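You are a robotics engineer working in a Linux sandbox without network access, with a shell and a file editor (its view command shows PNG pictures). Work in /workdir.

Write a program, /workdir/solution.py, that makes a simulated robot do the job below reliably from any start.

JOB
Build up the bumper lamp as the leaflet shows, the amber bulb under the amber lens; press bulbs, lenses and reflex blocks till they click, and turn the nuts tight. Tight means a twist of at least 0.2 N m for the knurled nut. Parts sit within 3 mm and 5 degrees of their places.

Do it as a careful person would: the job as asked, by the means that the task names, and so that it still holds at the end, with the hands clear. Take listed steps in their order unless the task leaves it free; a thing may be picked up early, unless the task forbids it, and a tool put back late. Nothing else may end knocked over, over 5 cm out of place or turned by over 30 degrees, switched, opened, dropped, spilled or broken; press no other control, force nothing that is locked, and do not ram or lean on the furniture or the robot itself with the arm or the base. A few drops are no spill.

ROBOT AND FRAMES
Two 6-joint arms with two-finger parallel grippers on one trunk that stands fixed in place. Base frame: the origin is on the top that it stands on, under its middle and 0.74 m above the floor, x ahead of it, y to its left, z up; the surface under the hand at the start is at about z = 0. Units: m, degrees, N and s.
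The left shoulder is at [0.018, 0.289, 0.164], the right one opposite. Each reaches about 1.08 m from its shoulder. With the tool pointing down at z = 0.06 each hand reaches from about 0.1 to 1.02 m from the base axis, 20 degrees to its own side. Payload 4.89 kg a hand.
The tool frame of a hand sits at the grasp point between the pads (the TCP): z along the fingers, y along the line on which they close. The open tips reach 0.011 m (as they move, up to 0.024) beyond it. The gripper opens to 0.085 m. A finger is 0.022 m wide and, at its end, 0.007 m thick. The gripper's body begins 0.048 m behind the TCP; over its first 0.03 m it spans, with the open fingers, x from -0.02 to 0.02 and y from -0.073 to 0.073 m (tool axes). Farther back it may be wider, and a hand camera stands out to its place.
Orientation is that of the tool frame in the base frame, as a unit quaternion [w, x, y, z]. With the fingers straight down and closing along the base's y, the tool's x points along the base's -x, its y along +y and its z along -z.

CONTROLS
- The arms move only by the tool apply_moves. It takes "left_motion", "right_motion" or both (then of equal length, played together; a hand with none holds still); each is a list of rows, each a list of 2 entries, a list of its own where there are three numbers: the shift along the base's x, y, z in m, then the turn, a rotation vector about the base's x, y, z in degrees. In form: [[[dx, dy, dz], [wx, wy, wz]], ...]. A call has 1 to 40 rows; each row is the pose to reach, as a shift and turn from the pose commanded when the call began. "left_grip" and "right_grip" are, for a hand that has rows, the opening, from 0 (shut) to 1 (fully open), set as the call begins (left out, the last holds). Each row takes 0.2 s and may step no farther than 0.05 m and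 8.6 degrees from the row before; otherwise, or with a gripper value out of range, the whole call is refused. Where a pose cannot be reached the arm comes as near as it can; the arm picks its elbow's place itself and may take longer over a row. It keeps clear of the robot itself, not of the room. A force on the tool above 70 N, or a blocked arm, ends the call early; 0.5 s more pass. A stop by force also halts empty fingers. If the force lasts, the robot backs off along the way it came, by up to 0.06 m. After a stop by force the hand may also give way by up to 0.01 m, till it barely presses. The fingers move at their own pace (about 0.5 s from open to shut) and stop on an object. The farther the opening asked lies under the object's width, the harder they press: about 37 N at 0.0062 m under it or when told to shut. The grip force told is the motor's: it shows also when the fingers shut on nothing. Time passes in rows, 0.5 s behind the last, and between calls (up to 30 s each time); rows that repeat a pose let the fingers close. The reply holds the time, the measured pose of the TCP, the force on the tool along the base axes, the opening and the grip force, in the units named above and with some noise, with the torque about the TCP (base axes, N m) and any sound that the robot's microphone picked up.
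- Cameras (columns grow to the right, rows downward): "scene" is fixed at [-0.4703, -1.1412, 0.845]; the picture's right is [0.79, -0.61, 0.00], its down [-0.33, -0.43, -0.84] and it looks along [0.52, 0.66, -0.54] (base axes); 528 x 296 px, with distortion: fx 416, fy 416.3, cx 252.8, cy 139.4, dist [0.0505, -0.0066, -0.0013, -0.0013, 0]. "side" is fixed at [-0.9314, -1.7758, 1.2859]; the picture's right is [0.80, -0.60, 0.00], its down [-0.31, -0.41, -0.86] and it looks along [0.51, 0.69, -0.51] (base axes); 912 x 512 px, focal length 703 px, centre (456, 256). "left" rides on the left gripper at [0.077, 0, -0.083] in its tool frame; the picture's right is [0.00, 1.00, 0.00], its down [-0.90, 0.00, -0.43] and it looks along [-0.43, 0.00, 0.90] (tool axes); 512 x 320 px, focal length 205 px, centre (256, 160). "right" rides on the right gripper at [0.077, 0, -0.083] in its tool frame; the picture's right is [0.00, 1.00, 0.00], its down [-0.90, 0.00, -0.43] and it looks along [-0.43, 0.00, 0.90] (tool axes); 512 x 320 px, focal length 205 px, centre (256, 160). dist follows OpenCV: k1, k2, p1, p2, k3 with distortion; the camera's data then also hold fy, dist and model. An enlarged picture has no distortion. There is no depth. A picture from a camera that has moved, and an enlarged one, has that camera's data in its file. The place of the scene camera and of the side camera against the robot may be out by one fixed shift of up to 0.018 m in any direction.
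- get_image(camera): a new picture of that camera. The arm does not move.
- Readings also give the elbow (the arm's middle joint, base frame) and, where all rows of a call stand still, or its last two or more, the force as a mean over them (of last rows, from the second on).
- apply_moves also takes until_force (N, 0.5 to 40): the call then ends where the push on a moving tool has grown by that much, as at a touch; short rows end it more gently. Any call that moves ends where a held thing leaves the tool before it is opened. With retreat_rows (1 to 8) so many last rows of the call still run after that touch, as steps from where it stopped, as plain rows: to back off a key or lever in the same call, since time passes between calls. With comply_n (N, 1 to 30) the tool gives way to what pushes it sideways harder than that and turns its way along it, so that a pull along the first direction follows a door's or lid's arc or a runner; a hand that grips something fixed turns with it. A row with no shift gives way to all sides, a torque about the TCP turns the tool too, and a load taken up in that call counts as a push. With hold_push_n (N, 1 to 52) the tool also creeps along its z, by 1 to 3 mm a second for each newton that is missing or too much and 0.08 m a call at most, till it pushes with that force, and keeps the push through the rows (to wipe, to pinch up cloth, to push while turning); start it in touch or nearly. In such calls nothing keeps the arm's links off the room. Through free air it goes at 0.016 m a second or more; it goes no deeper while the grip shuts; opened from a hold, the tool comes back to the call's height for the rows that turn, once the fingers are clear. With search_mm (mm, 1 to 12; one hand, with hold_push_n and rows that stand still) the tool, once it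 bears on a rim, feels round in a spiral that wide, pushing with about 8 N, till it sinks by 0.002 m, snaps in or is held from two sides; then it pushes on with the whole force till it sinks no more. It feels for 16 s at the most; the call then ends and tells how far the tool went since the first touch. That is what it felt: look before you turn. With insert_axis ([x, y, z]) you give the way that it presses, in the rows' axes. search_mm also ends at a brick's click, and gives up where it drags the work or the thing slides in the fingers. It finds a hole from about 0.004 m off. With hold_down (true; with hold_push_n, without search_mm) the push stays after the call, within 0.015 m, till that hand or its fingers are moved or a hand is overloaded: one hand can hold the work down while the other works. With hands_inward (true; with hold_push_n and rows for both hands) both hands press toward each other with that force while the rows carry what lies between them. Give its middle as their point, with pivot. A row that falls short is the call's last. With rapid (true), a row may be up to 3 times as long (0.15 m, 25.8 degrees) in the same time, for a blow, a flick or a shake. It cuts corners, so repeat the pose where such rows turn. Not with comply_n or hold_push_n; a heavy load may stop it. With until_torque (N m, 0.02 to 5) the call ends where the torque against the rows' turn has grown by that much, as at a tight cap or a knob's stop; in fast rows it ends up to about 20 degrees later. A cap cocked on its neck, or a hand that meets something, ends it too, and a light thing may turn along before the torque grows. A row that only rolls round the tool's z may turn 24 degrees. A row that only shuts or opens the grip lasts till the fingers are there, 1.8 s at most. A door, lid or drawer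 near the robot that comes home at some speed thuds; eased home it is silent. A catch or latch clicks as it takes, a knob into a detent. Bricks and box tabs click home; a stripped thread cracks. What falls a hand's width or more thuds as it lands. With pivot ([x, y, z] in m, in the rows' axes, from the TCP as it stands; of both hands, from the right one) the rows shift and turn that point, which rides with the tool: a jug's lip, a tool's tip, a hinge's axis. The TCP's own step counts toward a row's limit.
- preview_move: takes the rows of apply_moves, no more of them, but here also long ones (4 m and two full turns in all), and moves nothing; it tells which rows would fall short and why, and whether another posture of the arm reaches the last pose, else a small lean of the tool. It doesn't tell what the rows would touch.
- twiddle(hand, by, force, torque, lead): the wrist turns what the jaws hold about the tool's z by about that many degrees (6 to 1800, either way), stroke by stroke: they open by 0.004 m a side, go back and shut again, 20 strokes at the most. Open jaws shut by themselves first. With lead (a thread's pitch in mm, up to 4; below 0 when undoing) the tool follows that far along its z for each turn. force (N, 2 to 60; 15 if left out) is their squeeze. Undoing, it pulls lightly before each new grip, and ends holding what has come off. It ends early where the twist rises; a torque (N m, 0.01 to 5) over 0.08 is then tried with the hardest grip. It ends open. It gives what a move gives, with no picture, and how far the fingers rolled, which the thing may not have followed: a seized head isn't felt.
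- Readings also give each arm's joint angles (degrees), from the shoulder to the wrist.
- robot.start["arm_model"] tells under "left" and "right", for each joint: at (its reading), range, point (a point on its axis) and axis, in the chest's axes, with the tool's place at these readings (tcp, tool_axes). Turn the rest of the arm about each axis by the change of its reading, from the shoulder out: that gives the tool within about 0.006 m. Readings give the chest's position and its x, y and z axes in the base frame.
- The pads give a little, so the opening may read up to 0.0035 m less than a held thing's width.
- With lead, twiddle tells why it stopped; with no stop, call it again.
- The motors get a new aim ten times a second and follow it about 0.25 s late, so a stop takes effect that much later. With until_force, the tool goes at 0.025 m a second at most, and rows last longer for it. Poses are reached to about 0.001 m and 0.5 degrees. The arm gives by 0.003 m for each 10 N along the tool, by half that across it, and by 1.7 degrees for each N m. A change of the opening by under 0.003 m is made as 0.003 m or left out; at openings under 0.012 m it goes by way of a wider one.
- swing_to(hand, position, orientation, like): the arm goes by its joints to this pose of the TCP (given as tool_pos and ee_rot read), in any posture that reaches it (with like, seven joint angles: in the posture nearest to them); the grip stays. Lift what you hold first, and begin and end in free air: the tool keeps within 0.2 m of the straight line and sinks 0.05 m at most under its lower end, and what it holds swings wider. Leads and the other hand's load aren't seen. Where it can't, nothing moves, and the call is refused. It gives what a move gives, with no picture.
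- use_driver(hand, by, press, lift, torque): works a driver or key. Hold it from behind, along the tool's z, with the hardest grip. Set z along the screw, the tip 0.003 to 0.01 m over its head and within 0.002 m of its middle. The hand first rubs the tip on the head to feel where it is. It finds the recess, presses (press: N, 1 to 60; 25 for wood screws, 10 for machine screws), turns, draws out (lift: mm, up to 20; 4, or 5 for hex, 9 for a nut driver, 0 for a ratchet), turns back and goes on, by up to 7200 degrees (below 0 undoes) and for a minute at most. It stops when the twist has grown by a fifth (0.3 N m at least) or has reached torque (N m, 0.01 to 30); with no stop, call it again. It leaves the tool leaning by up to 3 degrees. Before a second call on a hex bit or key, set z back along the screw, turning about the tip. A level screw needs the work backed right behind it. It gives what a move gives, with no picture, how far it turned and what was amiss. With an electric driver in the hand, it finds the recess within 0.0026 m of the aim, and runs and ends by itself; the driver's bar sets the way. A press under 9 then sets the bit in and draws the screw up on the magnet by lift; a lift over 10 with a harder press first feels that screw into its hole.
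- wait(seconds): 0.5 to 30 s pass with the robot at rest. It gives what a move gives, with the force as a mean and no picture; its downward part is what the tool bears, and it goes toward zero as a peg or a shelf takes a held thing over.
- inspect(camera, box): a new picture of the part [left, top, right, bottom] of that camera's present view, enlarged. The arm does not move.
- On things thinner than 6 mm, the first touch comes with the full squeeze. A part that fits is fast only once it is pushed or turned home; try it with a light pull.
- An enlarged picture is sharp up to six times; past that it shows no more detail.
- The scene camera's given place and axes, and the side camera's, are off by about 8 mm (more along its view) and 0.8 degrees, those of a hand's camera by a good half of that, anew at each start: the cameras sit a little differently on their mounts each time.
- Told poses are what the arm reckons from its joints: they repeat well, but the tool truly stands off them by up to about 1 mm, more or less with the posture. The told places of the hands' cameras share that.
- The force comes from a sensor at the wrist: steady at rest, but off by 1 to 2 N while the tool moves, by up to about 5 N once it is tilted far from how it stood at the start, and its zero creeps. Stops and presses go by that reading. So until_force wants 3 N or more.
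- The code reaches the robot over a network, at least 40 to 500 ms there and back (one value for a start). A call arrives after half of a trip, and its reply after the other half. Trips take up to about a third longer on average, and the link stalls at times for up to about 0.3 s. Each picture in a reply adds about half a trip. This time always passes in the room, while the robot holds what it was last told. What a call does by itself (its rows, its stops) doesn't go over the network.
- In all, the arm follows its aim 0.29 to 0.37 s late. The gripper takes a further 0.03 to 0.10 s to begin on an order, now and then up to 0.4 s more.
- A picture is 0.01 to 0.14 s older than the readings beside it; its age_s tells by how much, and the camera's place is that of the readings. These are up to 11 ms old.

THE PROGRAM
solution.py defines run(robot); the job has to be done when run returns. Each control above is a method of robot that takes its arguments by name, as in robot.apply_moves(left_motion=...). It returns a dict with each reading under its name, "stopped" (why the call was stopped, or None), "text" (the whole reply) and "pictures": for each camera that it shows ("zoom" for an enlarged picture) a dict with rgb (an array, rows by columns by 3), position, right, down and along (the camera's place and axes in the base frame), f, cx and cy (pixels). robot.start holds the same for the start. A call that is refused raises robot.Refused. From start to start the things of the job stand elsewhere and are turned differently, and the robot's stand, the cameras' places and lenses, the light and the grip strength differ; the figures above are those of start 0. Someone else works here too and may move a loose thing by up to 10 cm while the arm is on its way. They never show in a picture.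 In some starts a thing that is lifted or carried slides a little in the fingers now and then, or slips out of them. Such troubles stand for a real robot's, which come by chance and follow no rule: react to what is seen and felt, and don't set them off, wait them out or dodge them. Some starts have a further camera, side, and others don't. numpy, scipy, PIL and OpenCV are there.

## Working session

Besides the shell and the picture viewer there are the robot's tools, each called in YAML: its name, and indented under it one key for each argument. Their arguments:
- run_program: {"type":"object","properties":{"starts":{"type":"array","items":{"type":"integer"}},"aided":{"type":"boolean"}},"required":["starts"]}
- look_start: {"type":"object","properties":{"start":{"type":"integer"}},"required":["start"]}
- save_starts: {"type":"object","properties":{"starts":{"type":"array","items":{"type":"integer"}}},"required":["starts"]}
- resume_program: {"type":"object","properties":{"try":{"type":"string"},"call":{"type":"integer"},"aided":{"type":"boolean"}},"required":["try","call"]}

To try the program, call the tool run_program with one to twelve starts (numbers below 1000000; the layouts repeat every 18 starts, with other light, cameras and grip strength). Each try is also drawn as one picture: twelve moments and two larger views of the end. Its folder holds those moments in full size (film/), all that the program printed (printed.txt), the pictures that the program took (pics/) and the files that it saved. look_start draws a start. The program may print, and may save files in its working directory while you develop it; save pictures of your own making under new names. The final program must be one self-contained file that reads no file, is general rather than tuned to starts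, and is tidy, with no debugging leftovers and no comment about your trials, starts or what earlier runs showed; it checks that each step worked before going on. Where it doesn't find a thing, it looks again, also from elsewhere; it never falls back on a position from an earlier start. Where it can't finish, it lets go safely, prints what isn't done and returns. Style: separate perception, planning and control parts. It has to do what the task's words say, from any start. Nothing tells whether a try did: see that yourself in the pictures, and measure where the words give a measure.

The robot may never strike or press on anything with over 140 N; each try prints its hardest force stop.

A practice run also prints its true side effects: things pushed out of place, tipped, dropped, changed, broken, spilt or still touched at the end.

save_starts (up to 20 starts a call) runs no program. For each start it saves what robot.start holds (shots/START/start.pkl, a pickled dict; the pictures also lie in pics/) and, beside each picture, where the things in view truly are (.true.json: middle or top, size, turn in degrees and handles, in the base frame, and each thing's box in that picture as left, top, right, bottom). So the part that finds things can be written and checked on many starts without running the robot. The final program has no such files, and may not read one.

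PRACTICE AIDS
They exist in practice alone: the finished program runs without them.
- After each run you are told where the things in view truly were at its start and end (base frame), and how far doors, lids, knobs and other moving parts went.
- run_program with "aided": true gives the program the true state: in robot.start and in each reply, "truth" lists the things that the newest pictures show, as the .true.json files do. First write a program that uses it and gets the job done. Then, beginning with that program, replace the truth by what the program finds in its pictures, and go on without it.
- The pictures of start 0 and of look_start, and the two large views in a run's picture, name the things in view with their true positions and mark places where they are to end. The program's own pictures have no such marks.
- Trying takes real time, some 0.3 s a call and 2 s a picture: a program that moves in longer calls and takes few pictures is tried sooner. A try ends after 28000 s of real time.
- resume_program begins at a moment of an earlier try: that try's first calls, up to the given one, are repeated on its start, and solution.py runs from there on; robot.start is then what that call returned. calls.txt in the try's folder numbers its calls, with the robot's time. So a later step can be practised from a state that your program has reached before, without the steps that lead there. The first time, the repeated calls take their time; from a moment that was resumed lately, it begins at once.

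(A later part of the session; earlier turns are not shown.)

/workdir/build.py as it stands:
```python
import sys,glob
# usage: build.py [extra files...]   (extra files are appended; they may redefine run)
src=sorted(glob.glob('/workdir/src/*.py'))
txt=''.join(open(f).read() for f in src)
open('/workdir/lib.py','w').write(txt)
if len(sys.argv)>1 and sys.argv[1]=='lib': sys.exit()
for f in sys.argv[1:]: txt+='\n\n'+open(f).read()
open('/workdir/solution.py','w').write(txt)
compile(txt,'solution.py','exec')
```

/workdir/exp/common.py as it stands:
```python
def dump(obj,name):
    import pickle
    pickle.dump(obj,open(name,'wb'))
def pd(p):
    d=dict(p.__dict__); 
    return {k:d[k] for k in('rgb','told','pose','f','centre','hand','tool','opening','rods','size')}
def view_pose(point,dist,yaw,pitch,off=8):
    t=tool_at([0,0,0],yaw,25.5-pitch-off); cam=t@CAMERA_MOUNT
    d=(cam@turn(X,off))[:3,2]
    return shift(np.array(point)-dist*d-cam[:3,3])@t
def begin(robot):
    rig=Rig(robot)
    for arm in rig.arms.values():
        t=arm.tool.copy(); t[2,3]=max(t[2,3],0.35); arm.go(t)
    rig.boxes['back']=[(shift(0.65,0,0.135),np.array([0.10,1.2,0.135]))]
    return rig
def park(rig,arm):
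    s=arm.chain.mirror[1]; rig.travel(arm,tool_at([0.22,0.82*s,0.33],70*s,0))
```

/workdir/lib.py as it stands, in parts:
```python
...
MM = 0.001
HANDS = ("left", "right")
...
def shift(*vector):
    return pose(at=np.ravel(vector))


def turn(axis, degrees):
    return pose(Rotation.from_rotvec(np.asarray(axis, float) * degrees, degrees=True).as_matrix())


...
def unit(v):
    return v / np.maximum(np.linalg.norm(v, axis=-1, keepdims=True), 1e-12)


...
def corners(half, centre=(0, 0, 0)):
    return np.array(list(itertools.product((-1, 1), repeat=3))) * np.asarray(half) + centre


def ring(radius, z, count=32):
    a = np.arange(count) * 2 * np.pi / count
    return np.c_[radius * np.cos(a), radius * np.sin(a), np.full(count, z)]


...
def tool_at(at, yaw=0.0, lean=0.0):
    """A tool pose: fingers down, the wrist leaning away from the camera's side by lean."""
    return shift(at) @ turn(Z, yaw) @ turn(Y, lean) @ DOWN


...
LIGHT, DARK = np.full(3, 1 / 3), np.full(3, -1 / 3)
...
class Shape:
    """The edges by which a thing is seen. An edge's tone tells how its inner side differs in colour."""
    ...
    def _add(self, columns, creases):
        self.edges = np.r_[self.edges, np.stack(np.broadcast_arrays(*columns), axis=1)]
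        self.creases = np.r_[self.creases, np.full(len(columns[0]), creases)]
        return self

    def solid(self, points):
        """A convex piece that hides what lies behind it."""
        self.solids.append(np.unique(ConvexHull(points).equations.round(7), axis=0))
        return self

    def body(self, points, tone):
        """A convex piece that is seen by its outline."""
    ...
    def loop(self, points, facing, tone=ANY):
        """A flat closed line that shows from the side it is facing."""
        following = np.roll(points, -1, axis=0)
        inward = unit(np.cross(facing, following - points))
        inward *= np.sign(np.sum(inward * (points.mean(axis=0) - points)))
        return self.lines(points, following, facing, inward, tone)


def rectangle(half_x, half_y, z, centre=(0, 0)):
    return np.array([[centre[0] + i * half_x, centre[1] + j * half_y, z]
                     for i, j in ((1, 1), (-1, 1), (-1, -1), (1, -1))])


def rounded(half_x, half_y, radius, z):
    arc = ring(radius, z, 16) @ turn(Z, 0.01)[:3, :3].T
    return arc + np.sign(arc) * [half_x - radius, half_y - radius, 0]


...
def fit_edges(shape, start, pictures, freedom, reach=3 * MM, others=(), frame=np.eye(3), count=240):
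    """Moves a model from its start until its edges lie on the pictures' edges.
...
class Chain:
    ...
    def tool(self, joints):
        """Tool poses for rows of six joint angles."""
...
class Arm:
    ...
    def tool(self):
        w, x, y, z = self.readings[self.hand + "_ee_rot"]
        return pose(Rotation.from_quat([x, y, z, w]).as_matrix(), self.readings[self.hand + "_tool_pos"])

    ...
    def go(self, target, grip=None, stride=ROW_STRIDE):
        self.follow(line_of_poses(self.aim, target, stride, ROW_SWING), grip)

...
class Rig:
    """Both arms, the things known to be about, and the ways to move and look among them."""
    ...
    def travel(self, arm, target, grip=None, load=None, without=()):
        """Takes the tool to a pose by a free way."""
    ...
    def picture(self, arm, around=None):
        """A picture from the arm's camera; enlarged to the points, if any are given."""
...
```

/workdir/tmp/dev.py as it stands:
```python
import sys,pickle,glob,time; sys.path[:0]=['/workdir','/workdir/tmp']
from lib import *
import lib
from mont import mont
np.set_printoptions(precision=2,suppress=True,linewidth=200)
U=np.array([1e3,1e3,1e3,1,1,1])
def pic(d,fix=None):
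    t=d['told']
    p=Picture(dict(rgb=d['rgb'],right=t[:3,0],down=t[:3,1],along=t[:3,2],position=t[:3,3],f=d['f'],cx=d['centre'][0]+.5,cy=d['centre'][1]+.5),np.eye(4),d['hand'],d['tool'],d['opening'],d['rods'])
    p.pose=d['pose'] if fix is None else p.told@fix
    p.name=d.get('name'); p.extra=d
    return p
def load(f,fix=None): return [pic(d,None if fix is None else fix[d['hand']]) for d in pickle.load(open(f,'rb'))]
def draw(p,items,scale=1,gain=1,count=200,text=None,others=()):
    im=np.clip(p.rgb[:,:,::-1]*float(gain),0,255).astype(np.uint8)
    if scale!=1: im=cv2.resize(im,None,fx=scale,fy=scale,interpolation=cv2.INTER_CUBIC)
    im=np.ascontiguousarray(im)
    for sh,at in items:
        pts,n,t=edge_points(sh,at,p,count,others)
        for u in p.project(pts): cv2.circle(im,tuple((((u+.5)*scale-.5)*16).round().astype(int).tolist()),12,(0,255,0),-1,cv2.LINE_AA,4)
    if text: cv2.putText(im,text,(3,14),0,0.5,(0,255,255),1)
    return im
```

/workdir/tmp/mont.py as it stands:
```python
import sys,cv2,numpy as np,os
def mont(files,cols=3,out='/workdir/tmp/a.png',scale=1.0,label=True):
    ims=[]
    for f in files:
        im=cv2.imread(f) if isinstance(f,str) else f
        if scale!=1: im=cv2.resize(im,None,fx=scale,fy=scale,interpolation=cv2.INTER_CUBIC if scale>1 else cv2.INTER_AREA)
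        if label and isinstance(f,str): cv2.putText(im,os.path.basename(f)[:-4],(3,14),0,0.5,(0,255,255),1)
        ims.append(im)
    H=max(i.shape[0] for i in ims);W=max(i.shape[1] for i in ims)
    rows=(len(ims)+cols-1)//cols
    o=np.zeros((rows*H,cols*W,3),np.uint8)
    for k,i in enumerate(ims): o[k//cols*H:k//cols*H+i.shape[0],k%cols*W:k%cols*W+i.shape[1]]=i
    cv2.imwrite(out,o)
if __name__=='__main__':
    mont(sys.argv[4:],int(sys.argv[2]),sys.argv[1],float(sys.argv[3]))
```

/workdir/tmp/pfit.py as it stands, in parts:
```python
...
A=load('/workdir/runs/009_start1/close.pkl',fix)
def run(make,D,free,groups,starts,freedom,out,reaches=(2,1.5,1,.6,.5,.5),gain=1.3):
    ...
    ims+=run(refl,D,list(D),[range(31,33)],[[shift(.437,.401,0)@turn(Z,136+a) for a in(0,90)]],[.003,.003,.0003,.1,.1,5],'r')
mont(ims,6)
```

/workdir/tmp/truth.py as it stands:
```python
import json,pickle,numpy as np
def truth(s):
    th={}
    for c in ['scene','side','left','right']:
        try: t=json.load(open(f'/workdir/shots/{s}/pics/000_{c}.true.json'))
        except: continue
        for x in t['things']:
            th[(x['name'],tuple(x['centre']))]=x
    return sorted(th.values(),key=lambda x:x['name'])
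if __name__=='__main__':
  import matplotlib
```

View /workdir/tmp/a.png

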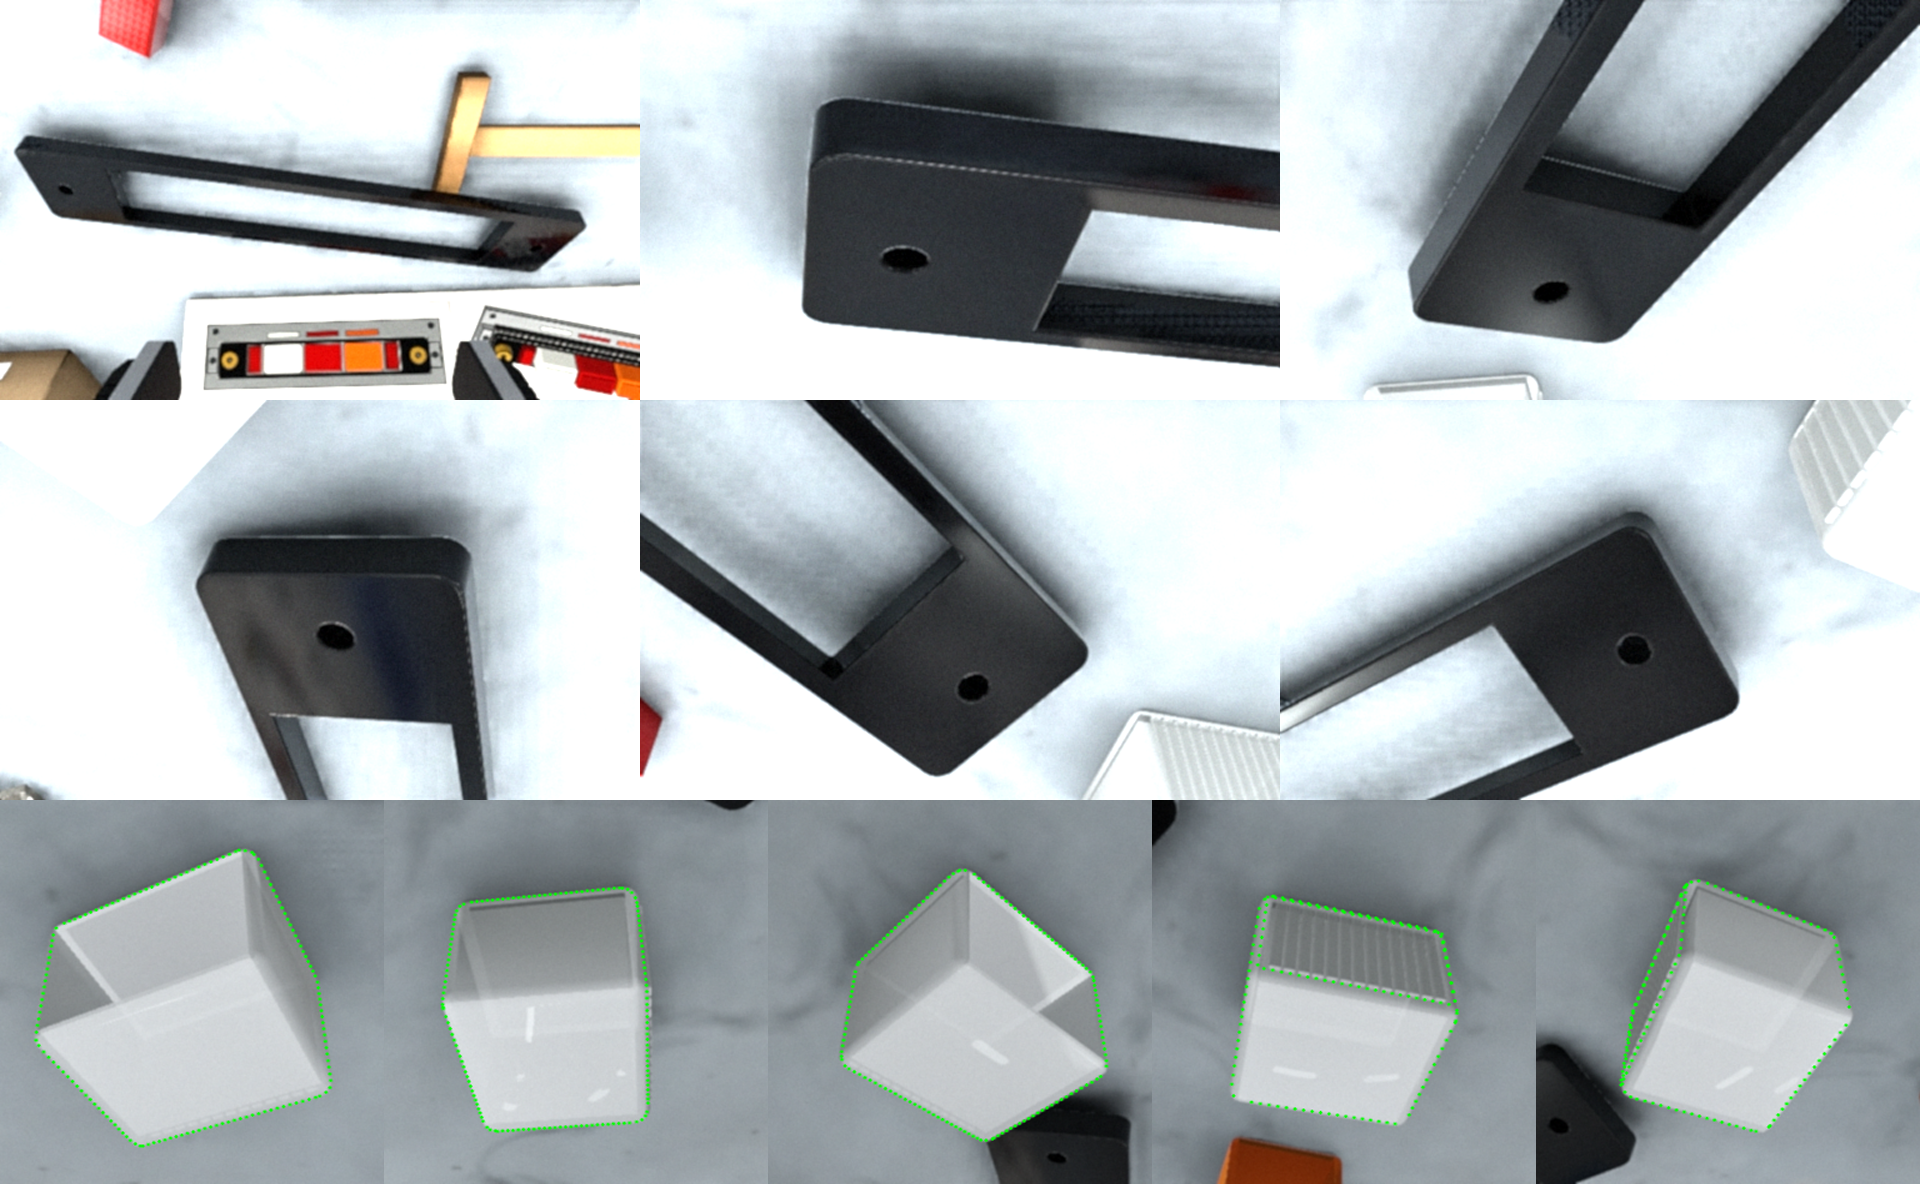

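```bash
cd /workdir/tmp; cat > pfit2.py <<'E'
import sys; sys.argv=['','']
src=open('pfit.py').read().replace('mont(ims,6)',''); exec(src)
def lens(D,tone=LIGHT):
    d={k:v*MM for k,v in D.items()}; x,y,z,r=d['x'],d['y'],d['z'],d['r']
    pts=np.concatenate([rounded(x-r+r*np.cos(a),y-r+r*np.cos(a),r*np.cos(a)+1e-5,z-r+r*np.sin(a)) for a in np.radians([0,30,60,90])]+[rounded(x,y,r,d['c']),rounded(x-d['e'],y-d['e'],r-d['e'],0)])
    s=Shape().body(pts,tone)
    return s
D=dict(x=30,y=21.5,z=53,r=4,c=3,e=1.5)
ims=run(lens,D,list(D),[range(46,51)],[[shift(.396,-.271,.0215)@turn(Z,116+a)@turn(X,90)@shift(0,0,-.027) for a in(0,)]],[.003,.003,.0003,.1,.1,5],'l',gain=1)
mont(ims,5,scale=1.2,out='/workdir/tmp/b.png')
def bezel(D):
    d={k:v*MM for k,v in D.items()}
    s=Shape().body(np.r_[rounded(d['x'],d['y'],d['r'],0),rounded(d['x'],d['y'],d['r'],d['z'])],DARK); s.solids=[]
    for z,up in((d['z'],Z),(0,-Z)):
        a=rectangle(d['wx'],d['wy'],z); b=np.roll(a,-1,0); wall=unit(np.cross(Z,b-a))
        s._add([a,b,up,wall,-unit(up+wall),DARK],False)
    for e in(-1,1):
        s.loop(ring(d['hr'],d['z'],12)+[e*d['hx'],0,0],Z,DARK)
        s.solid(corners([d['x']-.002,(d['y']-d['wy'])/2,d['z']/2],[0,e*(d['y']+d['wy'])/2,d['z']/2]))
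        s.solid(corners([(d['x']-d['wx'])/2,d['y']-.002,d['z']/2],[e*(d['x']+d['wx'])/2,0,d['z']/2]))
    return s
D=dict(x=168,y=29,z=12,r=5,wx=122,wy=22.5,hr=3.6,hx=150)
c=[shift(.415,-.031,.012)@turn(Z,81+b)@turn(X,a)@shift(0,0,-.006) for a in(-13,13) for b in(-.4,.4)]
s=bezel(D); ps=[A[i] for i in range(60,66)]
c=[fit_edges(s,a,ps,[.005,.005,.005,3,3,3],reach=8*MM).pose for a in c]
ims=run(bezel,D,list(D),[range(60,66)],[c],[.003,.003,.003,2,2,2],'z',gain=1.3)
mont(ims,6)
E
python3 pfit2.py | grep -v -E '^(2|1.5|1|0.6) median'; python3 -c "
import cv2,numpy as np
a=cv2.imread('a.png');b=cv2.imread('b.png');cv2.imwrite('a.png',np.vstack([a[:,:1920],b[:,:1920]]))"
```

```text
[0.64]
0.5 median 0.11 {'x': 29.85, 'y': 21.73, 'z': 51.43, 'r': 4.0, 'c': 2.65, 'e': 1.17}
0.5 median 0.11 {'x': 29.85, 'y': 21.69, 'z': 51.38, 'r': 3.93, 'c': 2.83, 'e': 1.07}
[ 372.52 -282.97   22.05] [[-0.446, 0.895, 0.002], [-0.0, -0.002, 1.0], [0.895, 0.446, 0.001]]
[0.4, 0.17, 0.58, 0.58]
0.5 median 0.18 {'x': 167.62, 'y': 28.92, 'z': 11.07, 'r': 6.05, 'wx': 121.81, 'wy': 22.54, 'hr': 4.06, 'hx': 149.81}
0.5 median 0.19 {'x': 167.59, 'y': 28.9, 'z': 11.08, 'r': 5.99, 'wx': 121.81, 'wy': 22.54, 'hr': 4.04, 'hx': 149.81}
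[412.73 -31.48   7.89] [[0.152, 0.988, -0.0], [-0.961, 0.148, 0.233], [0.231, -0.035, 0.972]]
```

View /workdir/tmp/a.png

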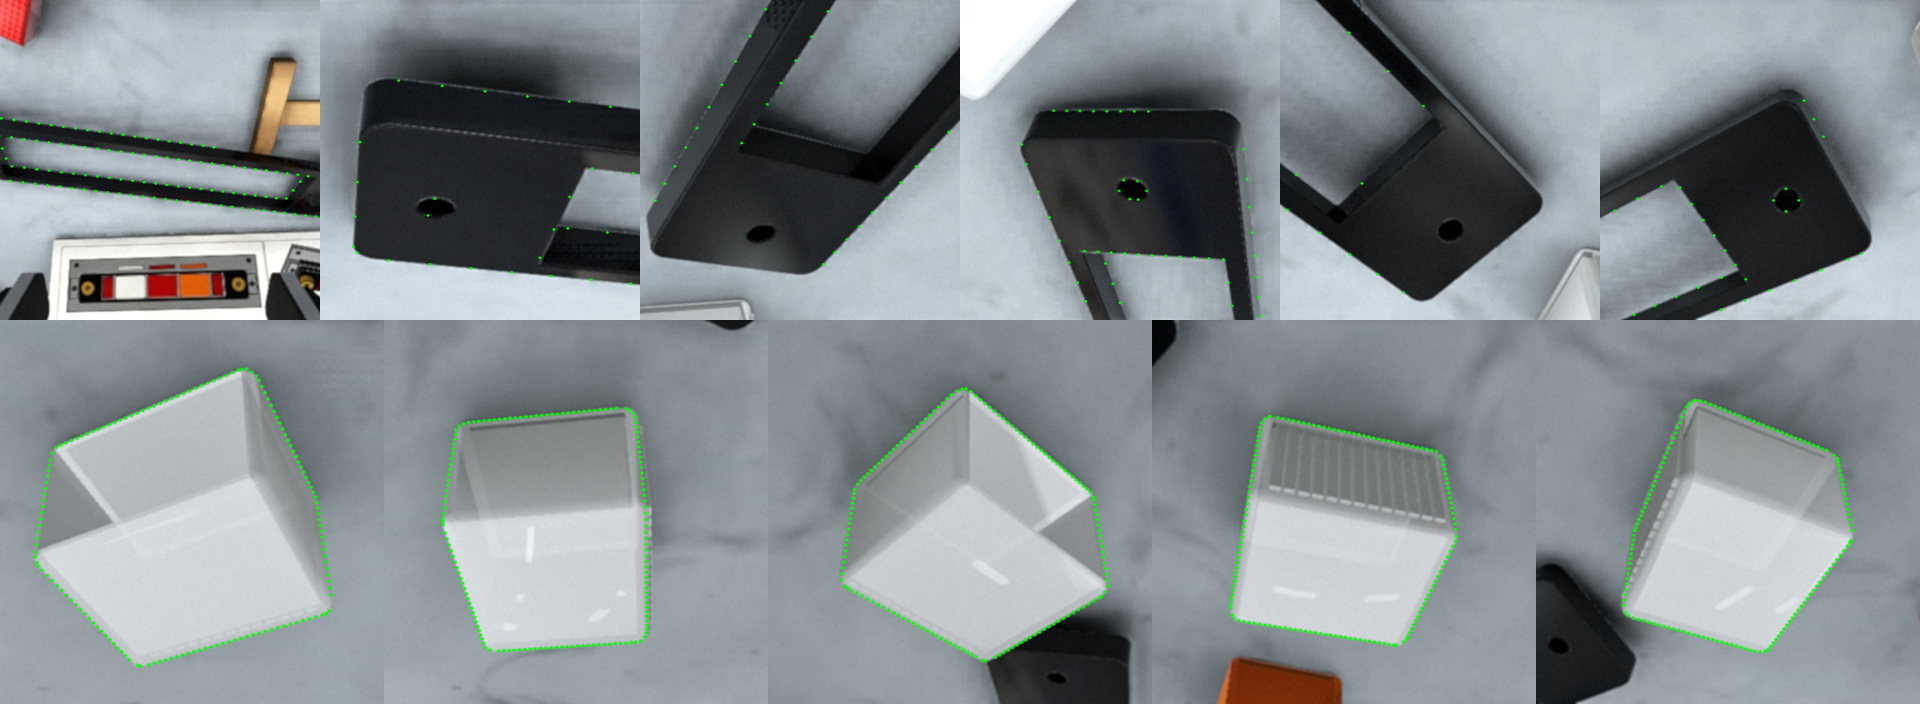

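```bash
cd /workdir/tmp; cat ../exp/survey.py; python3 -c "
from dev import *
P=load('/workdir/runs/008_start0/survey.pkl')
mont([p.rgb[:,:,::-1].copy() for p in P],4,scale=0.95)
from truth import truth
for s in range(18):
    print(s,[(x['name'][:9],x['centre'][:2],x.get('turn_deg',x.get('yaw')),x.get('tilt')) for x in truth(s) if x['name'] in('leaflet',)][:1], [ (k,v) for x in truth(s) if 'leaflet' in x['name'] for k,v in x.items() if k not in('name','centre','box')] if s==0 else '')
"
```

```text
def run(robot):
    rig=Rig(robot); pics=[]
    for arm in rig.arms.values():
        t=arm.tool.copy(); t[2,3]=max(t[2,3],0.35); arm.go(t)
    rig.boxes['back']=[(shift(0.62,0,0.135),np.array([0.12,1.2,0.135]))]
    def m(arm,x,y,z,yaw,lean): s=arm.chain.mirror[1]; return tool_at([x,y*s,z],yaw*s,lean)
    rig.travel(rig.arms['right'],m(rig.arms['right'],0.3,0.8,0.35,40,0))
    for h in HANDS:
        arm=rig.arms[h]
        for v in ([0.42,0.14,0.34,0,28],[0.42,0.14,0.34,0,-5],[0.42,0.62,0.34,0,-5],[0.40,0.70,0.34,0,28],[0.16,0.80,0.32,80,28]):
            rig.travel(arm,m(arm,*v)); print(h,v,arm.joints); pics.append(pd(rig.picture(arm)))
    dump(pics,'survey.pkl')
0 [('leaflet', [0.607, -0.153], -87.0, 0)] [('size', [0.42, 0.193, 0.265]), ('yaw', -87.0), ('tilt', 0), ('foot_top_z', [0.0, 0.265])]
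1 [('leaflet', [0.592, 0.077], -88.0, 0)] 
2 [] 
3 [('leaflet', [0.592, 0.18], -96.0, 0)] 
4 [('leaflet', [0.592, 0.225], -89.0, 0)] 
5 [('leaflet', [0.614, -0.022], -89.0, 0)] 
6 [('leaflet', [0.591, 0.047], -91.0, 0)] 
7 [('leaflet', [0.575, -0.047], -93.0, 0)] 
8 [('leaflet', [0.486, -0.053], -88.0, 0)] 
9 [('leaflet', [0.593, -0.244], -92.0, 0)] 
10 [('leaflet', [0.604, -0.055], -91.0, 0)] 
11 [('leaflet', [0.541, -0.14], -96.0, 0)] 
12 [('leaflet', [0.587, 0.025], -89.0, 0)] 
13 [('leaflet', [0.59, -0.071], -89.0, 0)] 
14 [('leaflet', [0.548, -0.076], -88.0, 0)] 
15 [('leaflet', [0.569, -0.209], -79.0, 0)] 
16 [('leaflet', [0.591, 0.011], -82.0, 0)] 
17 [('leaflet', [0.611, -0.179], -93.0, 0)] 
```

View /workdir/tmp/a.png

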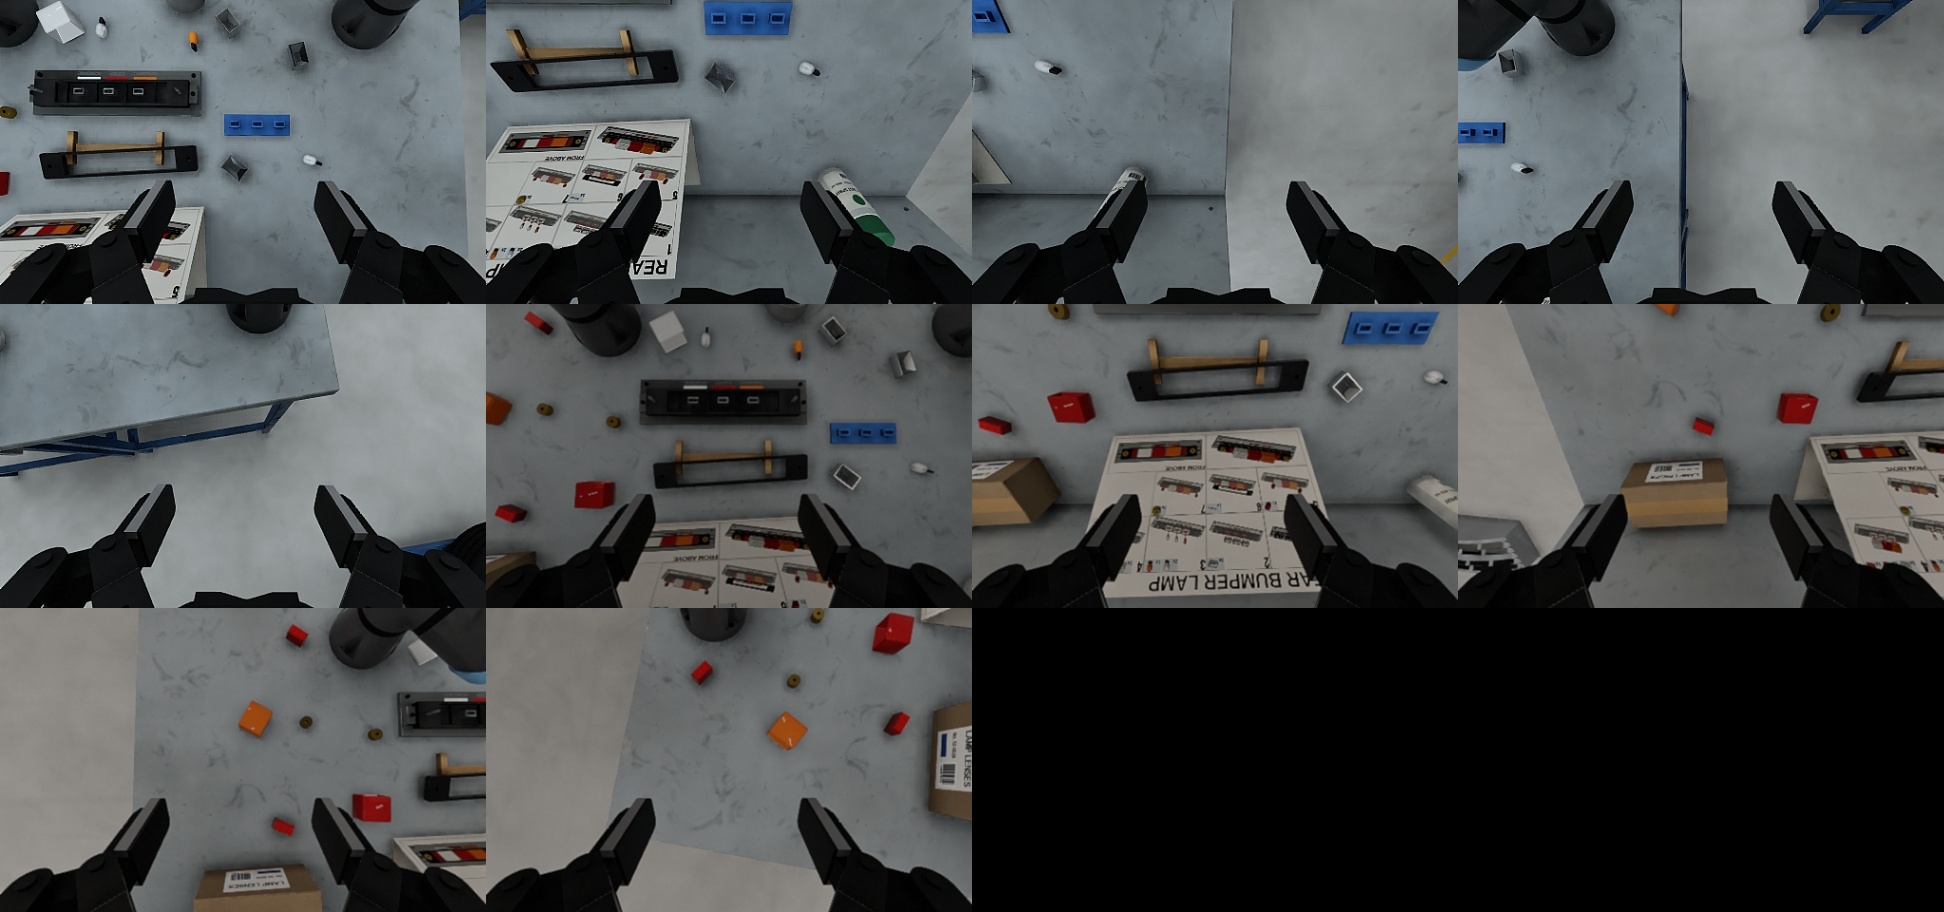

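```bash
cd /workdir; python3 - <<'E'
import sys; sys.path.insert(0,'tmp')
from truth import truth
import json,numpy as np
t=truth(0); print(t[0]); print(sorted({x['name'] for s in range(18) for x in truth(s)}))
for s in range(18):
    T=truth(s); h=[x for x in T if 'hous' in x['name'] or 'plate' in x['name']]
    print(s,[(x['name'][:6],x['centre'],x['yaw']) for x in h], [(x['name'][:10],x['centre'][:2]) for x in T if x['centre'][0]>0.5 and x['size'][0]<0.1 and 'can' not in x['name']], [(x['name'][:5],x['centre'],x['tilt']) for x in T if 'bulb' in x['name'] and 'stand' not in x['name'] and abs(x['tilt']-90)>2])
E
```

```text
{'name': 'amber bulb', 'centre': [0.123, 0.023, 0.01], 'size': [0.02, 0.02, 0.042], 'yaw': -84.0, 'tilt': 90, 'foot_top_z': [-0.003, 0.022]}
['amber bulb', 'amber lamp lens', 'bezel rest', 'bulb stand', 'chrome reflector', 'clear bulb', 'knurled nut', 'lamp bezel', 'leaflet', 'parts box', 'red lamp lens', 'red reflex block', 'spray can', 'white lamp lens']
0 [] [] []
1 [] [] []
2 [] [] []
3 [] [] []
4 [] [('knurled nu', [0.556, -0.093])] []
5 [] [] []
6 [] [] [('amber', [0.209, 0.367, 0.01], 96)]
7 [] [] [('clear', [0.383, 0.23, 0.012], 100)]
8 [] [] []
9 [] [('red lamp l', [0.502, -0.701])] []
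10 [] [('knurled nu', [0.516, -0.469])] []
11 [] [] []
12 [] [] []
13 [] [] []
14 [] [] []
15 [] [] []
16 [] [] [('clear', [0.326, 0.296, 0.012], 101)]
17 [] [] []
```

```bash
cd /workdir; cat > exp/survey.py <<'E'
def run(robot):
    rig=Rig(robot); pics=[]; T={}
    for arm in rig.arms.values():
        t=arm.tool.copy(); t[2,3]=max(t[2,3],0.35); arm.go(t)
    rig.boxes['back']=[(shift(0.62,0,0.135),np.array([0.12,1.2,0.135]))]
    def m(arm,x,y,z,yaw,lean): s=arm.chain.mirror[1]; return tool_at([x,y*s,z],yaw*s,lean)
    park(rig,rig.arms['right'])
    gi=robot.get_image
    class W:
        def __getattr__(s,n): return getattr(robot,n)
        def get_image(s,**k):
            r=gi(**k); t=r.get('truth')
            for x in (t['things'] if isinstance(t,dict) and 'things' in t else t): T[(x['name'],tuple(x['centre']))]=x
            return r
    rig.robot=W()
    for h in HANDS:
        arm=rig.arms[h]
        for v in ([0.36,0.14,0.34,0,30],[0.42,0.16,0.34,0,-3],[0.42,0.56,0.34,0,-3],[0.36,0.62,0.34,0,30],[0.22,0.82,0.33,70,22]):
            rig.travel(arm,m(arm,*v)); pics.append(pd(rig.picture(arm)))
    dump(pics,'survey.pkl'); dump(list(T.values()),'truth.pkl')
E
python3 build.py exp/common.py exp/survey.py
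```

```text
(no output)
```

run_program:
  starts: [2]
  aided: true

```text
start 2: the program ran to its end; ended at 35 s after 23 calls; force stops 0; side effects: none; picture: runs/010_start2/film.png
truly, at the start (base frame, m): chrome reflector middle [0.216, 0.586, 0.01], turned 56.0 degrees; chrome reflector middle [0.1, 0.716, 0.01], turned -55.0 degrees; chrome reflector middle [0.401, 0.621, 0.01], turned 117.0 degrees; lamp bezel middle [0.399, 0.208, 0.018], turned -104.0 degrees; amber bulb middle [0.424, 0.416, 0.01], turned -15.0 degrees; clear bulb middle [0.143, 0.582, 0.01], turned -48.0 degrees; clear bulb middle [0.396, 0.728, 0.01], turned -17.0 degrees; amber lamp lens middle [0.202, -0.169, 0.022], turned -170.0 degrees; red lamp lens middle [0.412, -0.138, 0.022], turned -84.0 degrees; white lamp lens middle [0.143, 0.234, 0.022], turned -124.0 degrees; red reflex block middle [0.262, -0.08, 0.013], turned 123.0 degrees; red reflex block middle [0.097, 0.05, 0.013], turned 65.0 degrees; knurled nut middle [0.32, -0.051, 0.008], turned 78.0 degrees; knurled nut middle [0.256, -0.297, 0.008], turned -154.0 degrees; bezel rest middle [0.399, 0.208, 0.006], turned -104.0 degrees; spray can middle [0.665, 0.81, 0.1], turned -96.0 degrees
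truly, at the end (base frame, m): chrome reflector middle [0.216, 0.586, 0.01], turned 56.0 degrees; chrome reflector middle [0.1, 0.716, 0.01], turned -55.0 degrees; chrome reflector middle [0.401, 0.621, 0.01], turned 117.0 degrees; lamp bezel middle [0.399, 0.208, 0.018], turned -104.0 degrees; amber bulb middle [0.424, 0.416, 0.01], turned -15.0 degrees; clear bulb middle [0.143, 0.582, 0.01], turned -48.0 degrees; clear bulb middle [0.396, 0.728, 0.01], turned -17.0 degrees; amber lamp lens middle [0.202, -0.169, 0.022], turned -170.0 degrees; red lamp lens middle [0.412, -0.138, 0.022], turned -84.0 degrees; white lamp lens middle [0.143, 0.234, 0.022], turned -124.0 degrees; red reflex block middle [0.262, -0.08, 0.013], turned 123.0 degrees; red reflex block middle [0.097, 0.05, 0.013], turned 65.0 degrees; knurled nut middle [0.32, -0.051, 0.008], turned 78.0 degrees; knurled nut middle [0.256, -0.297, 0.008], turned -154.0 degrees; bulb stand middle [0.315, 0.57, 0.008], turned -90.0 degrees
```

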